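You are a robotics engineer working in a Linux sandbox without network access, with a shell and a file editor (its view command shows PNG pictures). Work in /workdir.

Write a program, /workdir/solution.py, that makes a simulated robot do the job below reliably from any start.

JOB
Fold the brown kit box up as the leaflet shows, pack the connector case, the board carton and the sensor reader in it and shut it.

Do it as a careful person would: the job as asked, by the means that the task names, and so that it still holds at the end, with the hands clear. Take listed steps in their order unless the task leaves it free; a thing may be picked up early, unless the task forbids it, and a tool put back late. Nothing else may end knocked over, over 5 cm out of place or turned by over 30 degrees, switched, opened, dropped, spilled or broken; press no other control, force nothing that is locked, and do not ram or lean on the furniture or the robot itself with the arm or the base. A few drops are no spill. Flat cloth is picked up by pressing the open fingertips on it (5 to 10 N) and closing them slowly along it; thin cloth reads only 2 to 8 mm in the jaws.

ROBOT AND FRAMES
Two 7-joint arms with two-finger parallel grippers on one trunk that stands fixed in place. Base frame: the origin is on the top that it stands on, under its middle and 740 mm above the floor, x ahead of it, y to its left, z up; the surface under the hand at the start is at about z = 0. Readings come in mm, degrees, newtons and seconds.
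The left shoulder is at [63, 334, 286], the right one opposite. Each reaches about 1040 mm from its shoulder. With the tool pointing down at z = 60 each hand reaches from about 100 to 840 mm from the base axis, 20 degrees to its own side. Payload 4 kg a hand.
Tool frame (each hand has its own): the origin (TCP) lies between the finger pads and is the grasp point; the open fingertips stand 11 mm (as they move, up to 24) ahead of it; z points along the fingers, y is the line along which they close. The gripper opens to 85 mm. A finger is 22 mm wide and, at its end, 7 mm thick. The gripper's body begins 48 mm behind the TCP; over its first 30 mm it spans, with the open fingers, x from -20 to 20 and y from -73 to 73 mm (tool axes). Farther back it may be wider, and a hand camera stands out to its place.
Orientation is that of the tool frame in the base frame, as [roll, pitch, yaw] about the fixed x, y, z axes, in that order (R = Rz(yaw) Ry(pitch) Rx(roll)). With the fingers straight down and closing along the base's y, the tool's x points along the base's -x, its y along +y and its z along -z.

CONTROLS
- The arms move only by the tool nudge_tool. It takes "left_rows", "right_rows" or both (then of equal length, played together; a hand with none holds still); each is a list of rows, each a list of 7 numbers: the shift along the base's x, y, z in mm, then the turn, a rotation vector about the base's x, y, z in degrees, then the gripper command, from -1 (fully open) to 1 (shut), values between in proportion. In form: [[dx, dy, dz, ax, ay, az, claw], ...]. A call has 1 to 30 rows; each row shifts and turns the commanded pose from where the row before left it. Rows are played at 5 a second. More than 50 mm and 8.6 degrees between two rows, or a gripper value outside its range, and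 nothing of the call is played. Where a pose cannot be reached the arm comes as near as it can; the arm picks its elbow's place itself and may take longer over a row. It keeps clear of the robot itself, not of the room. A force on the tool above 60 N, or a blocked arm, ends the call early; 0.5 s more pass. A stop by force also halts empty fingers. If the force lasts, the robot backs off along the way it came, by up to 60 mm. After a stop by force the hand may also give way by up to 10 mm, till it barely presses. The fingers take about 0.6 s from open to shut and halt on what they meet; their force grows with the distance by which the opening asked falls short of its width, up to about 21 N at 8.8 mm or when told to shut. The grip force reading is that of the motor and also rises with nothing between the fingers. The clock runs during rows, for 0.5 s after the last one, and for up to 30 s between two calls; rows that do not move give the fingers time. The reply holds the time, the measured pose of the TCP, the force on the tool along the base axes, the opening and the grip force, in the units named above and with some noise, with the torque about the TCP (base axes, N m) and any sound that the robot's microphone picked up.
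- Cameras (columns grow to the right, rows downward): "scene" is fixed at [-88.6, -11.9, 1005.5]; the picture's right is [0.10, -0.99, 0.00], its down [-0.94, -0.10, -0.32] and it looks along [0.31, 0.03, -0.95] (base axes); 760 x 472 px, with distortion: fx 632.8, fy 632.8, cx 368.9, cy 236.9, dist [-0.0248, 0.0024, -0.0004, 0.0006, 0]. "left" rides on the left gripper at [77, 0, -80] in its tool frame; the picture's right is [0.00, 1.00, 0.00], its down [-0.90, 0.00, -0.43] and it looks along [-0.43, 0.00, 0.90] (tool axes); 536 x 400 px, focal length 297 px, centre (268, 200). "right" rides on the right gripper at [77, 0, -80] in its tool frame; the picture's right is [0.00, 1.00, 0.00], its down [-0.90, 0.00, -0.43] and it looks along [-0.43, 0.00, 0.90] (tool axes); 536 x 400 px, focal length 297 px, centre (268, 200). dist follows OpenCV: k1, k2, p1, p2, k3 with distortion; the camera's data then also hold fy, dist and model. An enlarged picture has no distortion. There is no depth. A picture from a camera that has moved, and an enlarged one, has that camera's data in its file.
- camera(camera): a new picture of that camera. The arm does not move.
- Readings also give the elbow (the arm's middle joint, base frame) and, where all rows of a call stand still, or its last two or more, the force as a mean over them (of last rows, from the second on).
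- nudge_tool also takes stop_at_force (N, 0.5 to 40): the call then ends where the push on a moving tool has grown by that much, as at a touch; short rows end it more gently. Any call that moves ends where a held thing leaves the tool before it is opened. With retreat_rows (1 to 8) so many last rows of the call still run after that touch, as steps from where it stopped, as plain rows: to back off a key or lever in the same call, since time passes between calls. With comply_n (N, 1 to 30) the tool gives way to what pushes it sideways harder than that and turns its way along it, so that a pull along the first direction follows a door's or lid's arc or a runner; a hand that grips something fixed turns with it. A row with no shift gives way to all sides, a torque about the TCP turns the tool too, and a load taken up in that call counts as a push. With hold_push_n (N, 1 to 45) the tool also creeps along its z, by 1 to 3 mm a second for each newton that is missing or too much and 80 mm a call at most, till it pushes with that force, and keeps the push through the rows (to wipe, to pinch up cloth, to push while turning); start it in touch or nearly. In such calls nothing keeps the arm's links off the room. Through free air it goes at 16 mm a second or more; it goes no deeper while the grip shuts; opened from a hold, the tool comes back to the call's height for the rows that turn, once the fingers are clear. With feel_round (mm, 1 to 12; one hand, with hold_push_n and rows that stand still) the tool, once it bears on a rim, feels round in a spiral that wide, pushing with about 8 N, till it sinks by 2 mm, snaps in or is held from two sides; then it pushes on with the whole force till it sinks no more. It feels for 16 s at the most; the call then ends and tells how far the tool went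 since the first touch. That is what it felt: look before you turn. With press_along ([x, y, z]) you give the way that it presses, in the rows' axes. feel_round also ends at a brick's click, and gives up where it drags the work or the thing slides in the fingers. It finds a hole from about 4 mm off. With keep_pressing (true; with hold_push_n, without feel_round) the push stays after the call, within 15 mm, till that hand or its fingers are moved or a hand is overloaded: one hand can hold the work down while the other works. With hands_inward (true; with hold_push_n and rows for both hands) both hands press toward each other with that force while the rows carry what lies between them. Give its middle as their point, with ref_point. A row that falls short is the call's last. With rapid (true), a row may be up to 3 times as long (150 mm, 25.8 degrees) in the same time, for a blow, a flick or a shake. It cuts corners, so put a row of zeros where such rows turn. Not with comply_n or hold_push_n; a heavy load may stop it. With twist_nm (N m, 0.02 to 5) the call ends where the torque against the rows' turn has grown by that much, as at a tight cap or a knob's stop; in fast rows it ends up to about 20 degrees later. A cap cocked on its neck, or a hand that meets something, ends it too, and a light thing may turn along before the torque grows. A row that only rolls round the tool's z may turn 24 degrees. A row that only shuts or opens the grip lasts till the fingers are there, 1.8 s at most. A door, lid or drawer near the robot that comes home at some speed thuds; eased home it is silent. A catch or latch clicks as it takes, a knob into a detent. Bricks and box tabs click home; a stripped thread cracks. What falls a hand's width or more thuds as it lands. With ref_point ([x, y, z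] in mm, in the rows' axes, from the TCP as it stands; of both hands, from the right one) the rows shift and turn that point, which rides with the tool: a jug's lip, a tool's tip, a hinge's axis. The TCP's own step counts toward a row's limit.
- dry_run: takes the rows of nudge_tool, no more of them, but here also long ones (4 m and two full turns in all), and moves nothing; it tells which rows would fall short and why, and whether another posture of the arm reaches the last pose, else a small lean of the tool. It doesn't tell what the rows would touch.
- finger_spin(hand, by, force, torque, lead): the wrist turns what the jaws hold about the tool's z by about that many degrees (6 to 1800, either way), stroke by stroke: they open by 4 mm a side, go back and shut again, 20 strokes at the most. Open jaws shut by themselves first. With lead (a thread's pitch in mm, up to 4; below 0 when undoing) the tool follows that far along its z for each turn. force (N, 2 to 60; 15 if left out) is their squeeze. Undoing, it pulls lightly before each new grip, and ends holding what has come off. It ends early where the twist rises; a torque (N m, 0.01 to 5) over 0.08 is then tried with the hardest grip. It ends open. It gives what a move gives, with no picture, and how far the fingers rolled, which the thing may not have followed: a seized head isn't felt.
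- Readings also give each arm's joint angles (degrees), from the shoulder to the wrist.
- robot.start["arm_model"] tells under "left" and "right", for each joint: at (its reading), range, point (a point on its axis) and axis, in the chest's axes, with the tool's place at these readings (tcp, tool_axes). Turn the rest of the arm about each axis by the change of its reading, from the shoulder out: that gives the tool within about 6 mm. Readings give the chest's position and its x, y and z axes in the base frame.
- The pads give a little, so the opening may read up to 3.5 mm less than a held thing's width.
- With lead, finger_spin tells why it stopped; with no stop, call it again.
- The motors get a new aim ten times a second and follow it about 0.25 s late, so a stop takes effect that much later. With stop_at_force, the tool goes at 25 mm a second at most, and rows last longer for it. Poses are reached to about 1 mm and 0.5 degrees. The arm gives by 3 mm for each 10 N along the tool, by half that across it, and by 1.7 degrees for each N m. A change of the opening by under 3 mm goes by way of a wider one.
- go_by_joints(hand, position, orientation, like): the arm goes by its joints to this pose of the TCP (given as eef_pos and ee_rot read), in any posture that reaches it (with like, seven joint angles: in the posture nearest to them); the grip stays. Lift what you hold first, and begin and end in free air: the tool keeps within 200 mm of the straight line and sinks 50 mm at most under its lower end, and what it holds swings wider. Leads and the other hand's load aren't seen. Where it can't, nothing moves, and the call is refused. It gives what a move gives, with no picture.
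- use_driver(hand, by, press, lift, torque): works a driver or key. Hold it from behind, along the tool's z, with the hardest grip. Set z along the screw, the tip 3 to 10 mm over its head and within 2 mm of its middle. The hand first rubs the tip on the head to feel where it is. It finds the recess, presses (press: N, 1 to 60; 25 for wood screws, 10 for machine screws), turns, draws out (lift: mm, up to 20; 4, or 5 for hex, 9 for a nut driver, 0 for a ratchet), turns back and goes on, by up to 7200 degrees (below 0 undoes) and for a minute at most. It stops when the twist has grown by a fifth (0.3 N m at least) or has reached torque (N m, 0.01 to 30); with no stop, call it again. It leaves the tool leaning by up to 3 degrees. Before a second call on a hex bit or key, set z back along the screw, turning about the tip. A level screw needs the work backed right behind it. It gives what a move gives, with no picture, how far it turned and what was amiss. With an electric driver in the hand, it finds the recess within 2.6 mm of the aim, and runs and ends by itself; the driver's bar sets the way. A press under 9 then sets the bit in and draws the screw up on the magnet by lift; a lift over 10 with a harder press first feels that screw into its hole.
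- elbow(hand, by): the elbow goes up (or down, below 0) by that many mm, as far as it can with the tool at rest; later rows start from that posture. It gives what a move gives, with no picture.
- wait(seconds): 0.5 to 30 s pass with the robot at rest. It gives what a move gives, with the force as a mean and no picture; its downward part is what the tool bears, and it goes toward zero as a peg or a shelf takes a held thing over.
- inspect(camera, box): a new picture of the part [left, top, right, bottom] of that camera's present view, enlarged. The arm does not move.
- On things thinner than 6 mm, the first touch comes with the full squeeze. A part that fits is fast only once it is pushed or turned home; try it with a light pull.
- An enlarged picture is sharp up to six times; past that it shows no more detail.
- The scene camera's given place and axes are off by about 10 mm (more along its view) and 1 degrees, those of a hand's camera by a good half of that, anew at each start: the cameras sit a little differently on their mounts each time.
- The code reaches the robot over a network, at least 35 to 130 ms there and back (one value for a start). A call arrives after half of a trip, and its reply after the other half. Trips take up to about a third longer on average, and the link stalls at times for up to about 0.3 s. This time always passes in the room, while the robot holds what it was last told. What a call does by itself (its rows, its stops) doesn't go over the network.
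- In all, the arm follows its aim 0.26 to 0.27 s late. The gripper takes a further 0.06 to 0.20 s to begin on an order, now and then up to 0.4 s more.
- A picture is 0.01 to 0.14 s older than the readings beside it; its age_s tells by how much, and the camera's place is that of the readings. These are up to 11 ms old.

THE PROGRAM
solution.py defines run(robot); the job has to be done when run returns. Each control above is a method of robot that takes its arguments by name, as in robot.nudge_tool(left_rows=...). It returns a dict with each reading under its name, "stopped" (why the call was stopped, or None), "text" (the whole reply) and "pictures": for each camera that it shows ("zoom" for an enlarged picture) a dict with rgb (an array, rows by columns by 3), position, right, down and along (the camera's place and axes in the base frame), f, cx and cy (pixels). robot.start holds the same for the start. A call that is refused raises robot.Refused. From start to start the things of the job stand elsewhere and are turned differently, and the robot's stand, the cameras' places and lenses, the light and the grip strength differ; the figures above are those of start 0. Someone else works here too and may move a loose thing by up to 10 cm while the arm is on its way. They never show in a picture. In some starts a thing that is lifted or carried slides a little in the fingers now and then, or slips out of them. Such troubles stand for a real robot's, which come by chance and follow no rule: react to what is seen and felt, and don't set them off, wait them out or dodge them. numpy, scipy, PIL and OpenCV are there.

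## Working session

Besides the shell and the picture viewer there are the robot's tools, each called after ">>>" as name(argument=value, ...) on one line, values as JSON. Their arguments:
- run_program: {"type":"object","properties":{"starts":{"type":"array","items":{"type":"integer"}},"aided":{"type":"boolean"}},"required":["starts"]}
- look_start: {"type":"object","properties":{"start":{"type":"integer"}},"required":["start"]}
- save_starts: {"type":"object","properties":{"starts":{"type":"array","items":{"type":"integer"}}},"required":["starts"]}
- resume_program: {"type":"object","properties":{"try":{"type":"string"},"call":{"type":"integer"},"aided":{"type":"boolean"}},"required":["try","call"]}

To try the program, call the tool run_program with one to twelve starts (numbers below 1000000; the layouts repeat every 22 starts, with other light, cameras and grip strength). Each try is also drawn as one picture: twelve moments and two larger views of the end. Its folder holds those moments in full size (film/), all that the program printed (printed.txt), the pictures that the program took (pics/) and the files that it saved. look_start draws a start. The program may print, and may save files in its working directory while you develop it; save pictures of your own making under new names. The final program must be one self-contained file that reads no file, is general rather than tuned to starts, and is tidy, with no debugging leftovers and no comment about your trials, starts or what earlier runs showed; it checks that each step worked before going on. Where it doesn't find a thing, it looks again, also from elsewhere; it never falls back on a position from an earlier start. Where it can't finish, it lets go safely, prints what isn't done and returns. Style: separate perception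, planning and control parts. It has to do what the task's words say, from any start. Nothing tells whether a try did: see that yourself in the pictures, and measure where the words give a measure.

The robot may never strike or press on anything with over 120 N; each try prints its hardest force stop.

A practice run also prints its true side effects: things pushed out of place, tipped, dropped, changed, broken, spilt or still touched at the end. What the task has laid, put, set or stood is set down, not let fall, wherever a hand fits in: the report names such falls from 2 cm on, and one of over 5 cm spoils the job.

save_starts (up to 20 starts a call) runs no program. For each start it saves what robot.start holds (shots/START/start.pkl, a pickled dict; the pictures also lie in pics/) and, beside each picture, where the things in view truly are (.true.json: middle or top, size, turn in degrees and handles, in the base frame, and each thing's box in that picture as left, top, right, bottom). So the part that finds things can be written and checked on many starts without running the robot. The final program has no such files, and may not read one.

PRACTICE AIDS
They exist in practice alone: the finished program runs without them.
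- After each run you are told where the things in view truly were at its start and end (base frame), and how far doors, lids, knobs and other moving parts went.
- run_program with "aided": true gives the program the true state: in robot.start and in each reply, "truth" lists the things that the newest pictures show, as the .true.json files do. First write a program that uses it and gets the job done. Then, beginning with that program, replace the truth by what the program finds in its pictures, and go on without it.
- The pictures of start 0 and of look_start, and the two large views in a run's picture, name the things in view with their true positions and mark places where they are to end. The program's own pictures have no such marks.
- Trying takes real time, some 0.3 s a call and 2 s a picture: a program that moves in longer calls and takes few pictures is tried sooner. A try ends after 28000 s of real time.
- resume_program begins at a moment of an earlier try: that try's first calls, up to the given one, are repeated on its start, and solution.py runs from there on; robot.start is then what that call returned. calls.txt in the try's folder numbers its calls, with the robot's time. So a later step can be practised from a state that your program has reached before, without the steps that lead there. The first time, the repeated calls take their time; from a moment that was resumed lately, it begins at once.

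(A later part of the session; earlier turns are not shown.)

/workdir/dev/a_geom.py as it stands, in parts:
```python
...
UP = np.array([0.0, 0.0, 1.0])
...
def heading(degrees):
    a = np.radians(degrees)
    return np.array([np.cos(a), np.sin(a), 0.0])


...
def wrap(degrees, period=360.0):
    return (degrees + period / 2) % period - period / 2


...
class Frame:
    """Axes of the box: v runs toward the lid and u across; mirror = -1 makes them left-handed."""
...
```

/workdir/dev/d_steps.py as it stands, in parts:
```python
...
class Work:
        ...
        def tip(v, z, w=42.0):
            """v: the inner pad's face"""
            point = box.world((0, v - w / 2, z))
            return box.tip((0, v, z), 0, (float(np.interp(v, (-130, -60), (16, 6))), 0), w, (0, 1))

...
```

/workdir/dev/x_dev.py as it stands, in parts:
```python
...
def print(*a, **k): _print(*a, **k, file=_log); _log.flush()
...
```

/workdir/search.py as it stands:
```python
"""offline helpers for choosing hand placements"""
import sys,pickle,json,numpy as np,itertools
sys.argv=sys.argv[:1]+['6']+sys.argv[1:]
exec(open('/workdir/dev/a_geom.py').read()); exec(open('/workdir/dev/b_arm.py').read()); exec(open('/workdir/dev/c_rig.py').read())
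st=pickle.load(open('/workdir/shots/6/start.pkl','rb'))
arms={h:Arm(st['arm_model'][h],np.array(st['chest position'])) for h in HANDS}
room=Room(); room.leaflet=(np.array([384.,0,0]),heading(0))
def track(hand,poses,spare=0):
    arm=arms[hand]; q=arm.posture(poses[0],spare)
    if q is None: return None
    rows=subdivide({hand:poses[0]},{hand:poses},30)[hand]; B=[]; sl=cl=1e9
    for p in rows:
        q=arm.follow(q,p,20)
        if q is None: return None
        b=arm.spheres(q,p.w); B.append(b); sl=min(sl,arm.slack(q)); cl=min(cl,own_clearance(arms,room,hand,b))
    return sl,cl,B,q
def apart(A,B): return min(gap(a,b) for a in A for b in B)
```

```bash
cd /workdir && cat > s_lid.py <<'E'
exec(open('/workdir/search.py').read())
import os
def polar(r,a): return r*np.cos(np.radians(a)), r*np.sin(np.radians(a))
def holders(box,hand,pts,cams,leans):
    out=[]
    for p,cam,l in itertools.product(pts,cams,leans):
        T=track(hand,[box.tip((*p,50),cam,l),box.tip((*p,0),cam,l)],20)
        if T and T[0]>6 and T[1]>10: out.append((p,cam,l,T))
    return out
def folds(box,hand,out,crease,alongs,leans):
    n,e=heading(out),heading(out+90); res=[]
    for al,cam,l in itertools.product(alongs,(out,out+180),leans):
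        f=lambda r,h: box.tip(n*(crease+r+11)+e*al+UP*h,cam,l*e[:2])
        T=track(hand,[f(37,50),f(37,0),f(22,0),f(0,23),f(-22,10)],20)
        if T and T[0]>5 and T[1]>5: res.append((al,wrap(cam),l,T))
    return res
def best(name,E,H):
    res=[(min(apart(e[3][2][-3:],h[3][2][-1:]),40,e[3][1]+10,3*e[3][0],3*h[3][0])-.15*abs(e[2])-.15*np.linalg.norm(h[2]),e,h) for e in E for h in H]; res.sort(key=lambda r:-r[0])
    print(name); seen=set()
    for d,e,h in res:
        k=(e[1],h[1])
        if k not in seen and len(seen)<3: seen.add(k); print('   fold',e[:3],'%.0f %.0f'%e[3][:2],'hold',h[:3],'%.0f %.0f'%h[3][:2],'apart %.0f'%apart(e[3][2][-3:],h[3][2][-1:]))
for X,Y in ((240,-75),):
    box=Frame((X,Y),90,1); print(X,Y)
    best('far L',folds(box,'left',0,72,(160,),(0,8)),holders(box,'right',[(-45,140),(-45,115)],(180,-135,90,0),[(0,0),(-8,-8),(0,-10),(-8,0)]))
    best('far R',folds(box,'right',0,72,(150,),(0,-8)),holders(box,'left',[(-45,160),(-45,185)],(180,135,-90,0),[(0,0),(-8,-8),(0,8),(-8,0)]))
    best('near R',folds(box,'right',180,72,(-160,),(0,-8,8)),holders(box,'left',[(45,160),(45,185)],(0,45,-45),[(0,0),(8,0),(12,8),(15,0)]))
    best('near L',folds(box,'left',180,72,(-160,),(0,-8,8)),holders(box,'right',[(45,140),(45,115)],(0,45,-45),[(0,0),(8,0),(12,-8),(15,0)]))
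    best('flap L',folds(box,'left',90,198.7,(0,-20),(0,-8)),holders(box,'right',[(0,110),(-30,110),(30,110)],(-90,0,180,-135,-45),[(0,-10),(0,-20),(0,0)]))
E
python3 s_lid.py
```

```text
240 -75
far L
   fold (160, -180.0, 8) 14 14 hold ((-45, 115), 180, (-8, -8)) 17 13 apart 17
   fold (160, -180.0, 8) 14 14 hold ((-45, 115), 0, (-8, -8)) 17 54 apart 16
   fold (160, -180.0, 8) 14 14 hold ((-45, 115), -135, (-8, -8)) 17 35 apart 12
far R
   fold (150, -180.0, -8) 36 14 hold ((-45, 185), -90, (-8, -8)) 7 85 apart -8
   fold (150, -180.0, -8) 36 14 hold ((-45, 185), 0, (-8, -8)) 7 84 apart -13
   fold (150, -180.0, -8) 36 14 hold ((-45, 185), 180, (-8, -8)) 7 59 apart -18
near R
   fold (-160, -180.0, 0) 33 34 hold ((45, 185), -45, (15, 0)) 26 47 apart 33
   fold (-160, -180.0, -8) 42 45 hold ((45, 160), 45, (15, 0)) 29 47 apart 33
   fold (-160, -180.0, 8) 25 19 hold ((45, 185), 0, (12, 8)) 19 33 apart 36
near L
   fold (-160, -180.0, 8) 10 19 hold ((45, 140), 45, (12, -8)) 41 57 apart 29
   fold (-160, -180.0, 8) 10 19 hold ((45, 140), -45, (15, 0)) 50 47 apart 31
   fold (-160, -180.0, 8) 10 19 hold ((45, 115), 0, (12, -8)) 37 33 apart 28
flap L
   fold (-20, 90.0, -8) 10 83 hold ((-30, 110), -90, (0, -10)) 19 77 apart 17
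   fold (-20, 90.0, -8) 10 83 hold ((-30, 110), -45, (0, -10)) 19 88 apart 16
   fold (-20, 90.0, -8) 10 83 hold ((-30, 110), 0, (0, -10)) 19 85 apart 14
```

```bash
cd /workdir; ls; wc -l dev/*
```

```text
dev
fake.py
geo0.py
last.sh
mk.sh
mont.py
old
pics
runs
s_ear.py
s_ear2.py
s_lid.py
search.py
shots
solution.py
start0
v
vis.py
  112 dev/a_geom.py
  192 dev/b_arm.py
  149 dev/c_rig.py
  199 dev/d_steps.py
   16 dev/e5.py
   17 dev/e6.py
   71 dev/x_dev.py
  756 total
```

```bash
cd /workdir; cat dev/a_geom.py dev/b_arm.py
```

```text
import itertools
import re
from collections import namedtuple

import cv2
import numpy as np
from scipy.spatial.transform import Rotation

# --------------------------------------------------------------------------
# Geometry
# --------------------------------------------------------------------------

HANDS = ("left", "right")
UP = np.array([0.0, 0.0, 1.0])
PAD_HALF_WIDTH = 11.0
PAD_THICKNESS = 6.5
FULL_OPENING = 85.0

Pose = namedtuple("Pose", "p R w")  # TCP, tool axes, opening


class Fault(Exception):
    """A step did not go as planned."""


def unit(v):
    v = np.asarray(v, float)
    return v / np.linalg.norm(v)


def heading(degrees):
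    a = np.radians(degrees)
    return np.array([np.cos(a), np.sin(a), 0.0])


def azimuth(v):
    return float(np.degrees(np.arctan2(v[1], v[0])))


def wrap(degrees, period=360.0):
    return (degrees + period / 2) % period - period / 2


def turn(rotation_vector):
    """Matrix of a rotation vector given in degrees."""
    return cv2.Rodrigues(np.radians(np.asarray(rotation_vector, float)))[0]


def turn_vector(R):
    return Rotation.from_matrix(R).as_rotvec(degrees=True)


def other(hand):
    return "left" if hand == "right" else "right"


def tool_axes(cam, lean=(0.0, 0.0)):
    """Fingers down, camera side toward azimuth cam, wrist leaning by the vector lean (degrees)."""
    x = heading(cam)
    return turn([-lean[1], lean[0], 0.0]) @ np.column_stack([x, np.cross(-UP, x), -UP])


def cam_and_lean(R):
    """The inverse of tool_axes."""
    back = -R[:, 2]
    flat = np.hypot(back[0], back[1])
    lean = back[:2] * (np.degrees(np.arctan2(flat, back[2])) / max(flat, 1e-9))
    return azimuth(turn([lean[1], -lean[0], 0.0]) @ R[:, 0]), lean


def finger_length(opening):
    """How far the fingertips stand ahead of the TCP."""
    return float(np.interp(opening, [0, 10, 20, 30, 42, 55, 65, 75, 85],
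                           [24, 24, 23.7, 23, 21.7, 19.6, 17.3, 14.5, 11]))


def tip_pose(point, R, w=0.0, offset=(0.0, 0.0)):
    """Pose with the fingertips' middle (plus offset in tool x, y) over point and their lowest corner at its height."""
    p = np.asarray(point, float) - R @ [offset[0], offset[1], finger_length(w)]
    drop = (PAD_HALF_WIDTH * abs(R[2, 0]) + (w / 2 + PAD_THICKNESS) * abs(R[2, 1])
            - finger_length(w) * R[2, 2])
    return Pose(np.array([p[0], p[1], point[2] + drop]), R, w)


def raised(pose, by):
    return pose._replace(p=pose.p + by * UP)


class Frame:
    """Axes of the box: v runs toward the lid and u across; mirror = -1 makes them left-handed."""

    def __init__(self, centre, v_azimuth, mirror=1):
        self.centre = np.array([centre[0], centre[1], 0.0])
        self.v_azimuth, self.mirror = float(v_azimuth), mirror
        self.axes = np.column_stack([mirror * heading(v_azimuth - 90), heading(v_azimuth), UP])

    def world(self, points):
        return self.centre + np.asarray(points, float) @ self.axes.T

    def local(self, points):
        return (np.asarray(points, float) - self.centre) @ self.axes

    def place(self, pose):
        """A pose given in these axes, in the base frame."""
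        return Pose(self.world(pose.p), self.axes @ pose.R * [1, self.mirror, 1], pose.w)

    def tip(self, point, cam, lean=(0.0, 0.0), w=0.0, pad=None):
        """Fingertip pose; with pad (a direction) the point is on the inner face of the pad on that side."""
        R = tool_axes(cam, lean)
        side = 0.0 if pad is None else np.sign(R[:2, 1] @ np.asarray(pad[:2], float))
        return self.place(tip_pose(point, R, w, (0.0, side * w / 2)))


# --------------------------------------------------------------------------
# Planning: arm model and clearances
# --------------------------------------------------------------------------

def hand_spheres(w):
    """The gripper as spheres (x, y, z, radius) in the tool frame."""
    tip = finger_length(w)
    spheres = [(0, 0, -58, 22), (0, 0, -95, 42), (-22, 0, -105, 36), (77, 0, -92, 24), (52, 0, -108, 24)]
    for s in (-1, 1):
        spheres += [(0, s * (w / 2 + 3), tip - 11, 12), (0, s * (w / 2 + 5), tip - 28, 12),
                    (0, s * (w / 2 + 16), -22, 17), (0, s * (33 + 0.25 * w), -43, 20),
                    (0, s * (42 + 0.1 * w), -62, 21), (0, s * 25, -72, 23)]
    return np.array(spheres, float)


def chain(a, b, radius, count):
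    return np.column_stack([np.linspace(a, b, count), np.full(count, float(radius))])


def gap(a, b):
    """Smallest distance between two sets of spheres."""
    distance = np.linalg.norm(a[:, None, :3] - b[None, :, :3], axis=2)
    return float((distance - a[:, 3:] - b[:, 3]).min())


class Arm:
    """Kinematics of one arm; like the controller, it follows the tool with the least joint motion."""

    def __init__(self, model, chest):
        self.q0 = np.array(model["at"], float)
        self.points = np.array(model["point"], float) + chest
        self.axes = np.array([unit(a) for a in model["axis"]])
        self.tcp = np.array(model["tcp"], float) + chest
        self.tool = np.array(model["tool_axes"], float).T
        self.limits = np.array(model["range"], float)
        self.shoulder = self.points[1]
        self.column = chain(self.points[0] * [1, 1, 0], self.shoulder, 52, 7)

    def forward(self, q):
        R, t = np.eye(3), np.zeros(3)
        points, axes = np.empty((7, 3)), np.empty((7, 3))
        for i in range(7):
            points[i], axes[i] = R @ self.points[i] + t, R @ self.axes[i]
            step = turn(axes[i] * (q[i] - self.q0[i]))
            t, R = step @ (t - points[i]) + points[i], step @ R
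        return R @ self.tcp + t, R @ self.tool, points, axes

    def follow(self, q, pose, rounds=10, mobility=1.0):
        """Joint angles at a pose near that of q, or None."""
        for _ in range(rounds):
            p, R, points, axes = self.forward(q)
            error = np.r_[pose.p - p, 300 * cv2.Rodrigues(pose.R @ R.T)[0][:, 0]]
            if np.abs(error).max() < 0.5:
                return q
            J = np.vstack([np.cross(axes, p - points).T, 300 * axes.T]) * mobility
            step = mobility * (J.T @ np.linalg.solve(J @ J.T + 25 * np.eye(6), error))
            q = q + np.degrees(step * min(1.0, 0.4 / np.abs(step).max()))
        return None

    def posture(self, pose, spare=0.0):
        """Joint angles at a pose with the elbow up, but swung clear of the lamp (by spare mm more), or None."""
        wrist = pose.p - WRIST * pose.R[:, 2] - self.shoulder
        span, side = np.linalg.norm(wrist), self.axes[0, 2]
        if not 200 < span < UPPER_ARM + FOREARM - 5:
            return None
        inner = np.degrees(np.arccos((UPPER_ARM ** 2 + span ** 2 - FOREARM ** 2) / (2 * UPPER_ARM * span)))
        q2 = np.degrees(np.arccos(wrist[2] / span)) - inner
        q4 = np.degrees(np.arccos((span ** 2 - UPPER_ARM ** 2 - FOREARM ** 2) / (2 * UPPER_ARM * FOREARM)))
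        cam, lean = cam_and_lean(pose.R)
        seed = np.array([side * azimuth(wrist), q2, 0, q4, 0, 180 - q2 - q4 + lean @ unit(wrist[:2]),
                         side * wrap(cam - azimuth(wrist))])
        q = self.follow(seed, pose, 30, np.array([1, 1, 0.6, 1, 1, 1, 2]))
        for _ in range(12):
            if q is None or self.forward(q)[2][3] @ LAMP_DIRECTION < LAMP_DISTANCE - 125 - spare:
                break
            q = self.follow(q + [0, 0, 7, 0, 0, 0, 0], pose, 30, np.array([1, 1, 0, 1, 1, 1, 2]))
        return q

    def slack(self, q):
        """Degrees left to the nearest joint limit."""
        return float(np.minimum(q - self.limits[:, 0], self.limits[:, 1] - q).min())

    def spheres(self, q, w):
        p, R, points, _ = self.forward(q)
        hand = hand_spheres(w)
        hand[:, :3] = p + hand[:, :3] @ R.T
        return np.vstack([hand, chain(p - 135 * R[:, 2], points[5], 47, 6),
                          chain(points[5], points[3], 52, 7), chain(points[3], points[1], 55, 8)[:-2]])

    def ease(self, point, room=285.0):
        """The least lean (base axes) that keeps the wrist that far from the shoulder with the fingertips at point."""
        away = np.asarray(point, float)[:2] - self.shoulder[:2]
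        return unit(away) * np.degrees(np.arcsin(np.clip((room - np.linalg.norm(away)) / 334, 0, 0.8)))

    def twist(self, pose):
        """The camera's azimuth, counted on from the arm's own so that it stays within the last joint's range."""
        arm = azimuth(pose.p - WRIST * pose.R[:, 2] - self.shoulder)
        return arm + wrap(cam_and_lean(pose.R)[0] - arm)


class Room:
    """What the arms have to keep clear of."""

    def __init__(self):
        self.post = np.vstack([chain([0, 0, 10], [0, 0, 70], 47, 3), chain([-10, 0, 92], [42, 0, 92], 30, 4),
                               chain([0, 0, 120], [-70, 0, 800], 26, 22)])
        self.lamp = LAMP_DISTANCE
        self.leaflet = None  # a point on its foot line and the level direction away from the robot

    def clearance(self, spheres):
        above = spheres[:, 2] - LAMP_UNDERSIDE
        short = self.lamp - spheres[:, :3] @ LAMP_DIRECTION
        lamp = np.where(above > 0, short - LAMP_LEAN * above, np.hypot(np.maximum(short, 0), above))
        least = min(gap(spheres, self.post), (lamp - spheres[:, 3]).min())
        if self.leaflet is not None:
            foot, away = self.leaflet
            offset = spheres[:, :3] - foot
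            normal = away * np.cos(LEAFLET_LEAN) - UP * np.sin(LEAFLET_LEAN)
            front = -offset @ normal
            beside = np.abs(offset @ np.cross(UP, away)) - LEAFLET_HALF_WIDTH
            least = min(least, float((np.maximum(front, beside) - spheres[:, 3]).min()))
        return least


LEAFLET_LEAN = np.radians(35.0)
LEAFLET_HALF_WIDTH = 215.0
LAMP_DIRECTION, LAMP_DISTANCE, LAMP_UNDERSIDE, LAMP_LEAN = heading(-42), 425.0, 455.0, 0.18
UPPER_ARM, FOREARM, WRIST = 421.0, 314.0, 310.0

TURNING_PLACES = [(270, 140), (200, 60), (330, 230)]  # for the left hand; mirrored for the right


def own_clearance(arms, room, hand, body):
    """Distance of an arm from all that stands still."""
    return min(room.clearance(body), gap(body, arms[other(hand)].column), gap(body[:-13], arms[hand].column))


def route(arms, room, q, starts, goals, widths, height, spare):
    """Joint moves (hand, pose, angles), one arm at a time, that take the hands to their goals with room to spare."""
    stops, detours, sweeps = {}, {}, {}
    for hand in HANDS:
        stops[hand, "start"] = starts[hand], q[hand]
        detours[hand] = [[]]
        goal = goals.get(hand, starts[hand])
        stops[hand, "goal"] = goal, arms[hand].posture(goal, spare) if hand in goals else q[hand]
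        for k, (x, y) in enumerate(TURNING_PLACES):
            place = np.array([x, y if hand == "left" else -y, height + 50])
            for name, pose in (("out", starts[hand]), ("in", goal)):
                via = Pose(place, tool_axes(cam_and_lean(pose.R)[0], arms[hand].ease(place)), pose.w)
                stops[hand, (name, k)] = via, arms[hand].posture(via)
            detours[hand] += [[("out", k)], [("in", k)], [("out", k), ("in", k)]]

    def sweep(hand, a, b):
        if (hand, a, b) not in sweeps:
            qa, qb = stops[hand, a][1], stops[hand, b][1]
            if qa is None or qb is None or arms[hand].slack(qb) < 1 and b != "goal":
                sweeps[hand, a, b] = -np.inf, []
            else:
                count = int(np.abs((qb - qa) * [1, 1, 1, 1, 0.5, 0.7, 0.3]).max() / 4) + 2
                bodies = [arms[hand].spheres(angles, widths[hand]) for angles in np.linspace(qa, qb, count)]
                sweeps[hand, a, b] = min(min(own_clearance(arms, room, hand, body),
                                             (body[:, 2] - body[:, 3]).min() - height + 30) for body in bodies[1:]), bodies
        return sweeps[hand, a, b]

    plans = []
    for first in goals:
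        second = other(first)
        for a, b in itertools.product(detours[first], detours[second] if second in goals else [[]]):
            a = [(first, name) for name in a + ["goal"]]
            b = [(second, name) for name in b + ["goal"]] if second in goals else []
            plans += [a + b] + ([a[:-1] + b + a[-1:]] if len(a) > 1 and b else [])
    best = -np.inf, None
    for plan in sorted(plans, key=len):
        at, score = {hand: "start" for hand in HANDS}, np.inf
        for hand, name in plan:
            own, bodies = sweep(hand, at[hand], name)
            score = min(score, own)
            if score > best[0]:
                still = arms[other(hand)].spheres(stops[other(hand), at[other(hand)]][1], widths[other(hand)])
                score = min([score] + [gap(body, still) for body in bodies[1:]])
            if score <= best[0]:
                break
            at[hand] = name
        else:
            best = score + 1, plan
            if score > 6:
                break
    if best[0] < -3:
        raise Fault("no free way for the hands")
    return [(hand, *stops[hand, name]) for hand, name in best[1]]
```

```bash
cd /workdir; cat dev/c_rig.py dev/x_dev.py
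```

```text
# --------------------------------------------------------------------------
# Control
# --------------------------------------------------------------------------

def between(a, b, t):
    return Pose(a.p + t * (b.p - a.p), turn(t * turn_vector(b.R @ a.R.T)) @ a.R, a.w + t * (b.w - a.w))


def subdivide(starts, ways, step, max_turn=8.0):
    """One pose a row for each hand; the hands reach their n-th waypoints together."""
    rows = {hand: [] for hand in ways}
    last = dict(starts)
    for i in range(max(len(way) for way in ways.values())):
        goal = {hand: way[min(i, len(way) - 1)] for hand, way in ways.items()}
        size = max(max(np.linalg.norm(goal[h].p - last[h].p) / step,
                       np.linalg.norm(turn_vector(goal[h].R @ last[h].R.T)) / max_turn) for h in ways)
        count = max(1, int(np.ceil(size - 1e-6)))
        for hand in ways:
            rows[hand] += [between(last[hand], goal[hand], (k + 1) / count) for k in range(count)]
        last.update(goal)
    return rows


Forecast = namedtuple("Forecast", "slack clearance q")


class Rig:
    """Moves the hands along waypoints and keeps track of what they were last told."""

    def __init__(self, robot):
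        self.robot, self.reply = robot, robot.start
        chest = np.array(robot.start["chest position"], float)
        self.arms = {hand: Arm(self.arm_model(hand), chest) for hand in HANDS}
        self.room = Room()
        self.aim = {hand: self.measured(hand) for hand in HANDS}
        self.sag = {hand: np.zeros(3) for hand in HANDS}  # from the controller's aim to ours

    def arm_model(self, hand):
        return self.robot.start["arm_model"][hand]

    def measured(self, hand):
        R = Rotation.from_euler("xyz", self.reply[hand + "_ee_rot"], degrees=True).as_matrix()
        width = float(np.clip(self.reply[hand + "_width"], 0, FULL_OPENING))
        return Pose(np.array(self.reply[hand + "_eef_pos"], float), R, width)

    def force(self, hand):
        return np.array(self.reply[hand + "_ft_force"], float)

    def joints(self):
        return {hand: np.array(self.reply[hand + "_joint angles"], float) for hand in HANDS}

    def call(self, name, **arguments):
        reply = getattr(self.robot, name)(**arguments)
        if "left_eef_pos" in reply:
            self.reply = reply
        return reply

    def trim(self, *hands):
        """Count the next rows from where the hands truly are, which makes up for the arms' sag."""
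        for hand in hands:
            self.sag[hand] = self.sag[hand] + self.measured(hand).p - self.aim[hand].p
            self.aim[hand] = self.measured(hand)._replace(w=self.aim[hand].w)

    def restart(self):
        """After a stop the controller aims at where the hands are."""
        for hand in HANDS:
            pose = self.measured(hand)
            self.aim[hand] = Pose(pose.p + self.sag[hand], pose.R, self.aim[hand].w)

    def forecast(self, rows, q=None, widths=None):
        """Least joint slack and clearance along rows of poses, and the joint angles at their end."""
        q = dict(q or self.joints())
        widths = widths or {hand: self.aim[hand].w for hand in HANDS}
        bodies = {hand: self.arms[hand].spheres(q[hand], widths[hand]) for hand in HANDS}
        slack = clearance = np.inf
        for i in range(len(next(iter(rows.values())))):
            for hand, poses in rows.items():
                arm = self.arms[hand]
                q[hand] = arm.follow(q[hand], poses[i])
                if q[hand] is None:
                    return Forecast(-np.inf, -np.inf, None)
                bodies[hand] = arm.spheres(q[hand], poses[i].w)
                slack = min(slack, arm.slack(q[hand]))
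                clearance = min(clearance, own_clearance(self.arms, self.room, hand, bodies[hand]))
            clearance = min(clearance, gap(bodies["left"], bodies["right"]))
        return Forecast(slack, clearance, q)

    def go(self, ways, step=39.0, settle=0, **options):
        """Play waypoints (a pose or a list of them for each hand), step mm a row."""
        ways = {hand: [way] if isinstance(way, Pose) else list(way) for hand, way in ways.items()}
        rows = subdivide({hand: self.aim[hand] for hand in ways}, ways, step)
        self.play({hand: poses + poses[-1:] * settle for hand, poses in rows.items()}, **options)

    def play(self, rows, carrying=False, **options):
        """Card that brushes both fingers counts as a held thing, so its leaving only matters when carrying."""
        while rows:
            steps = {}
            for hand, poses in rows.items():
                poses = [self.aim[hand]] + poses[:30]
                steps[hand + "_rows"] = [
                    [*map(float, b.p - a.p), *map(float, turn_vector(b.R @ a.R.T)),
                     float(np.clip(1 - 2 * b.w / FULL_OPENING, -1, 1))] for a, b in zip(poses, poses[1:])]
            reply = self.call("nudge_tool", **steps, **options)
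            self.aim.update({hand: poses[:30][-1] for hand, poses in rows.items()})
            done = 30
            if reply["stopped"] or "out of reach" in reply["text"]:
                self.restart()
                if carrying or "left the tool" not in (reply["stopped"] or ""):
                    raise Fault(reply["stopped"] or "a pose was out of reach")
                done = int(re.search(r"row (\d+)", reply["stopped"]).group(1)) - 1
                first = subdivide(self.aim, {hand: [poses[done]] for hand, poses in rows.items()}, 20.0)
                rows = {hand: first[hand] + poses[done + 1:] for hand, poses in rows.items()}
            else:
                rows = {hand: poses[done:] for hand, poses in rows.items() if poses[done:]}

    def press(self, hand, force):
        """Press down with a hand and keep that up until it moves again."""
        still = [[0.0] * 6 + [float(1 - 2 * self.aim[hand].w / FULL_OPENING)]] * 5
        self.call("nudge_tool", **{hand + "_rows": still}, hold_push_n=force, press_along=[0, 0, -1], keep_pressing=True)

    def swing(self, hand, pose, q):
        """Move one arm by its joints."""
        self.call("go_by_joints", hand=hand, position=[float(a) for a in pose.p], like=[float(a) for a in q],
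                  orientation=[float(a) for a in Rotation.from_matrix(pose.R).as_euler("xyz", degrees=True)])
        self.aim[hand], self.sag[hand] = pose._replace(w=self.aim[hand].w), np.zeros(3)
        if self.reply["stopped"]:
            self.restart()
            raise Fault(self.reply["stopped"])

    def fly(self, goals, height=70.0, spare=0.0):
        """Take the hands through free air, with the fingertips at least at that height, to the goals."""
        def aloft(pose):
            return raised(pose, max(0.0, height + 24 - pose.p[2]))
        above = {hand: aloft(goal) for hand, goal in goals.items()}
        postures = {hand: self.arms[hand].posture(pose, spare) for hand, pose in above.items()}
        if any(q is None for q in postures.values()):
            raise Fault("a pose is out of reach")
        rows = subdivide(self.aim, {hand: [aloft(self.aim[hand]), above[hand], goals[hand]] for hand in goals}, 39.0)
        slack, clearance, q = self.forecast(rows)
        if slack > 2 and clearance > 5 and all(np.abs(q[h] - postures[h])[[0, 2]].max() < 10 for h in goals):
            return self.play(rows)
        if any(self.aim[hand].p[2] < height + 22 for hand in goals):
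            self.go({hand: aloft(self.aim[hand]) for hand in goals})
        widths = {hand: max(self.aim[hand].w, goals.get(hand, self.aim[hand]).w) for hand in HANDS}
        for hand, pose, q in route(self.arms, self.room, self.joints(), self.aim, above, widths, height, spare):
            self.swing(hand, pose, q)
        self.go(goals)


# ---- dev only ----
import os, sys, time, pickle
np.set_printoptions(precision=1, suppress=True, linewidth=200)
_log = open('log.txt', 'w') if '/runs/' in os.getcwd() else sys.stdout
_print = print
def print(*a, **k): _print(*a, **k, file=_log); _log.flush()
T0 = time.time(); REAL = '/runs/' in os.getcwd(); START = int(os.getcwd().split('start')[-1].split('_')[0]) % 22 if REAL else int(sys.argv[1])
VERBOSE = False; HIDE = set()
I = lambda a: ' '.join('%d' % round(x) for x in a)
class DevRig(Rig):
    def __init__(s, robot):
        super().__init__(robot); s.truth = {}; s.n = 0; s.note(robot.start); s.tag = ''; s.quiet = 4 if REAL else 12
        for h in HANDS:
            if s.force(h)[2] > 15: s.aim[h] = raised(s.aim[h], -s.force(h)[2] / 2.55)
            if s.aim[h].w < 3: s.aim[h] = s.aim[h]._replace(w=0.0)
    def arm_model(s, hand):
        m = s.robot.start.get('arm_model') or pickle.load(open('/workdir/shots/6/start.pkl', 'rb'))['arm_model']
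        return m[hand]
    def note(s, r):
        for t in r.get('truth', []) or []: s.truth[t['name'].replace('brown kit box ', '')] = dict(t, n=s.n)
    def call(s, name, **k):
        r = super().call(name, **k); s.n += 1; s.note(r)
        known = ('time', 'left_', 'right_', 'chest', 'stops so far', 'right joints', 'left joints', 'hardest')
        extra = [l for l in r['text'].split('\n') if l and not l.startswith(known)]
        if extra and name not in ('inspect', 'camera'): print('  #%d' % s.n, [e[:170].split('; the commanded')[0] for e in extra])
        return r
    def play(s, rows, **o):
        f = s.forecast(rows)
        if f.clearance < s.quiet or f.slack < 4:
            print('  !%s #%d clear %.0f slack %.0f' % (s.tag, s.n + 1, f.clearance, f.slack), *([] if f.q is None else ['| %s %s' % (h[0], I(f.q[h])) for h in rows]), s.why(rows))
        if (f.clearance < -8 or f.slack < -3) and '/runs/' in os.getcwd(): raise Fault('forecast')
        super().play(rows, **o)
    def swing(s, h, pose, q):
        t = s.reply['time']; super().swing(h, pose, q)
        d = np.abs(s.joints()[h] - q).max()
        if d > 5 or not REAL or VERBOSE: print('  swing', s.tag, h[0], I(pose.p), '|', I(q), '| dq %.0f dt %.1f' % (d, s.reply['time'] - t))
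    def why(s, rows):
        q = s.joints(); B = {h: s.arms[h].spheres(q[h], s.aim[h].w) for h in HANDS}; worst = (1e9,)
        def g(n, a, b, i):
            d = np.linalg.norm(a[:, None, :3] - b[None, :, :3], axis=2) - a[:, 3:] - b[:, 3]; k = np.unravel_index(d.argmin(), d.shape)
            return (round(d.min()), n, 'row%d' % i, int(k[0]), int(k[1]))
        for i in range(len(next(iter(rows.values())))):
            for h, P in rows.items():
                q[h] = s.arms[h].follow(q[h], P[i])
                if q[h] is None: return 'noik %s row%d' % (h, i)
                B[h] = s.arms[h].spheres(q[h], P[i].w)
                worst = min(worst, g(h + '-post', B[h], s.room.post, i), g(h + '-col', B[h][:-13], s.arms[h].column, i), g(h + '-ocol', B[h], s.arms[other(h)].column, i), (round(s.room.clearance(B[h])) + .5, h + '-leaf/lamp', 'row%d' % i))
            worst = min(worst, g('l-r', B['left'], B['right'], i))
        return ' '.join(map(str, worst[1:]))
    def pic(s, cam, box=None):
        r = s.call('camera', camera=cam) if box is None else s.call('inspect', camera=cam, box=[int(b) for b in box])
        return next(iter(r['pictures'].values()), None)
    def frame(s, mirror):
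        b = s.truth['brown kit box']; c = np.array(b['centre'], float); a = b['yaw'] + 90
        if 'lid' in s.truth and 'back wall' in s.truth and s.truth['back wall']['n'] == s.n:
            d = np.array(s.truth['back wall']['pivot']) - c
            if d @ heading(a) < 0: a += 180
        return Frame(c, a, mirror)
    def angles(s):
        b = s.truth['brown kit box']
        return ' '.join('%s=%d%s' % (''.join(w[0] for w in n.split()), round(t['now']), '' if t['n'] == s.n else '?') for n, t in sorted(s.truth.items()) if 'now' in t and abs(t['now']) > 2 and t['n'] == s.n and ''.join(w[0] for w in n.split()) not in HIDE) + ' | %s y%d t%d' % (I(b['centre']), b['yaw'], b['tilt'])
    def show(s, tag, *hands, f=None):
        if '/runs/' not in os.getcwd(): return
        B = np.eye(3) if f is None else f.axes
        print(tag, '#%d t=%.0f' % (s.n, s.reply['time']), *['%s e%s F%s w%.0f' % (h[0], (s.measured(h).p - s.aim[h].p) @ B, s.force(h) @ B, s.reply[h + '_width']) for h in hands], s.angles())
    def leaf(s):
        import json
        t = [t for t in json.load(open('/workdir/shots/%d/pics/000_scene.true.json' % START))['things'] if t['name'] == 'box leaflet'][0]; away = heading(t['yaw'] + 90)
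        s.room.leaflet = (np.array([*t['centre'][:2], 0.]) - 96.5 * away, away)
```

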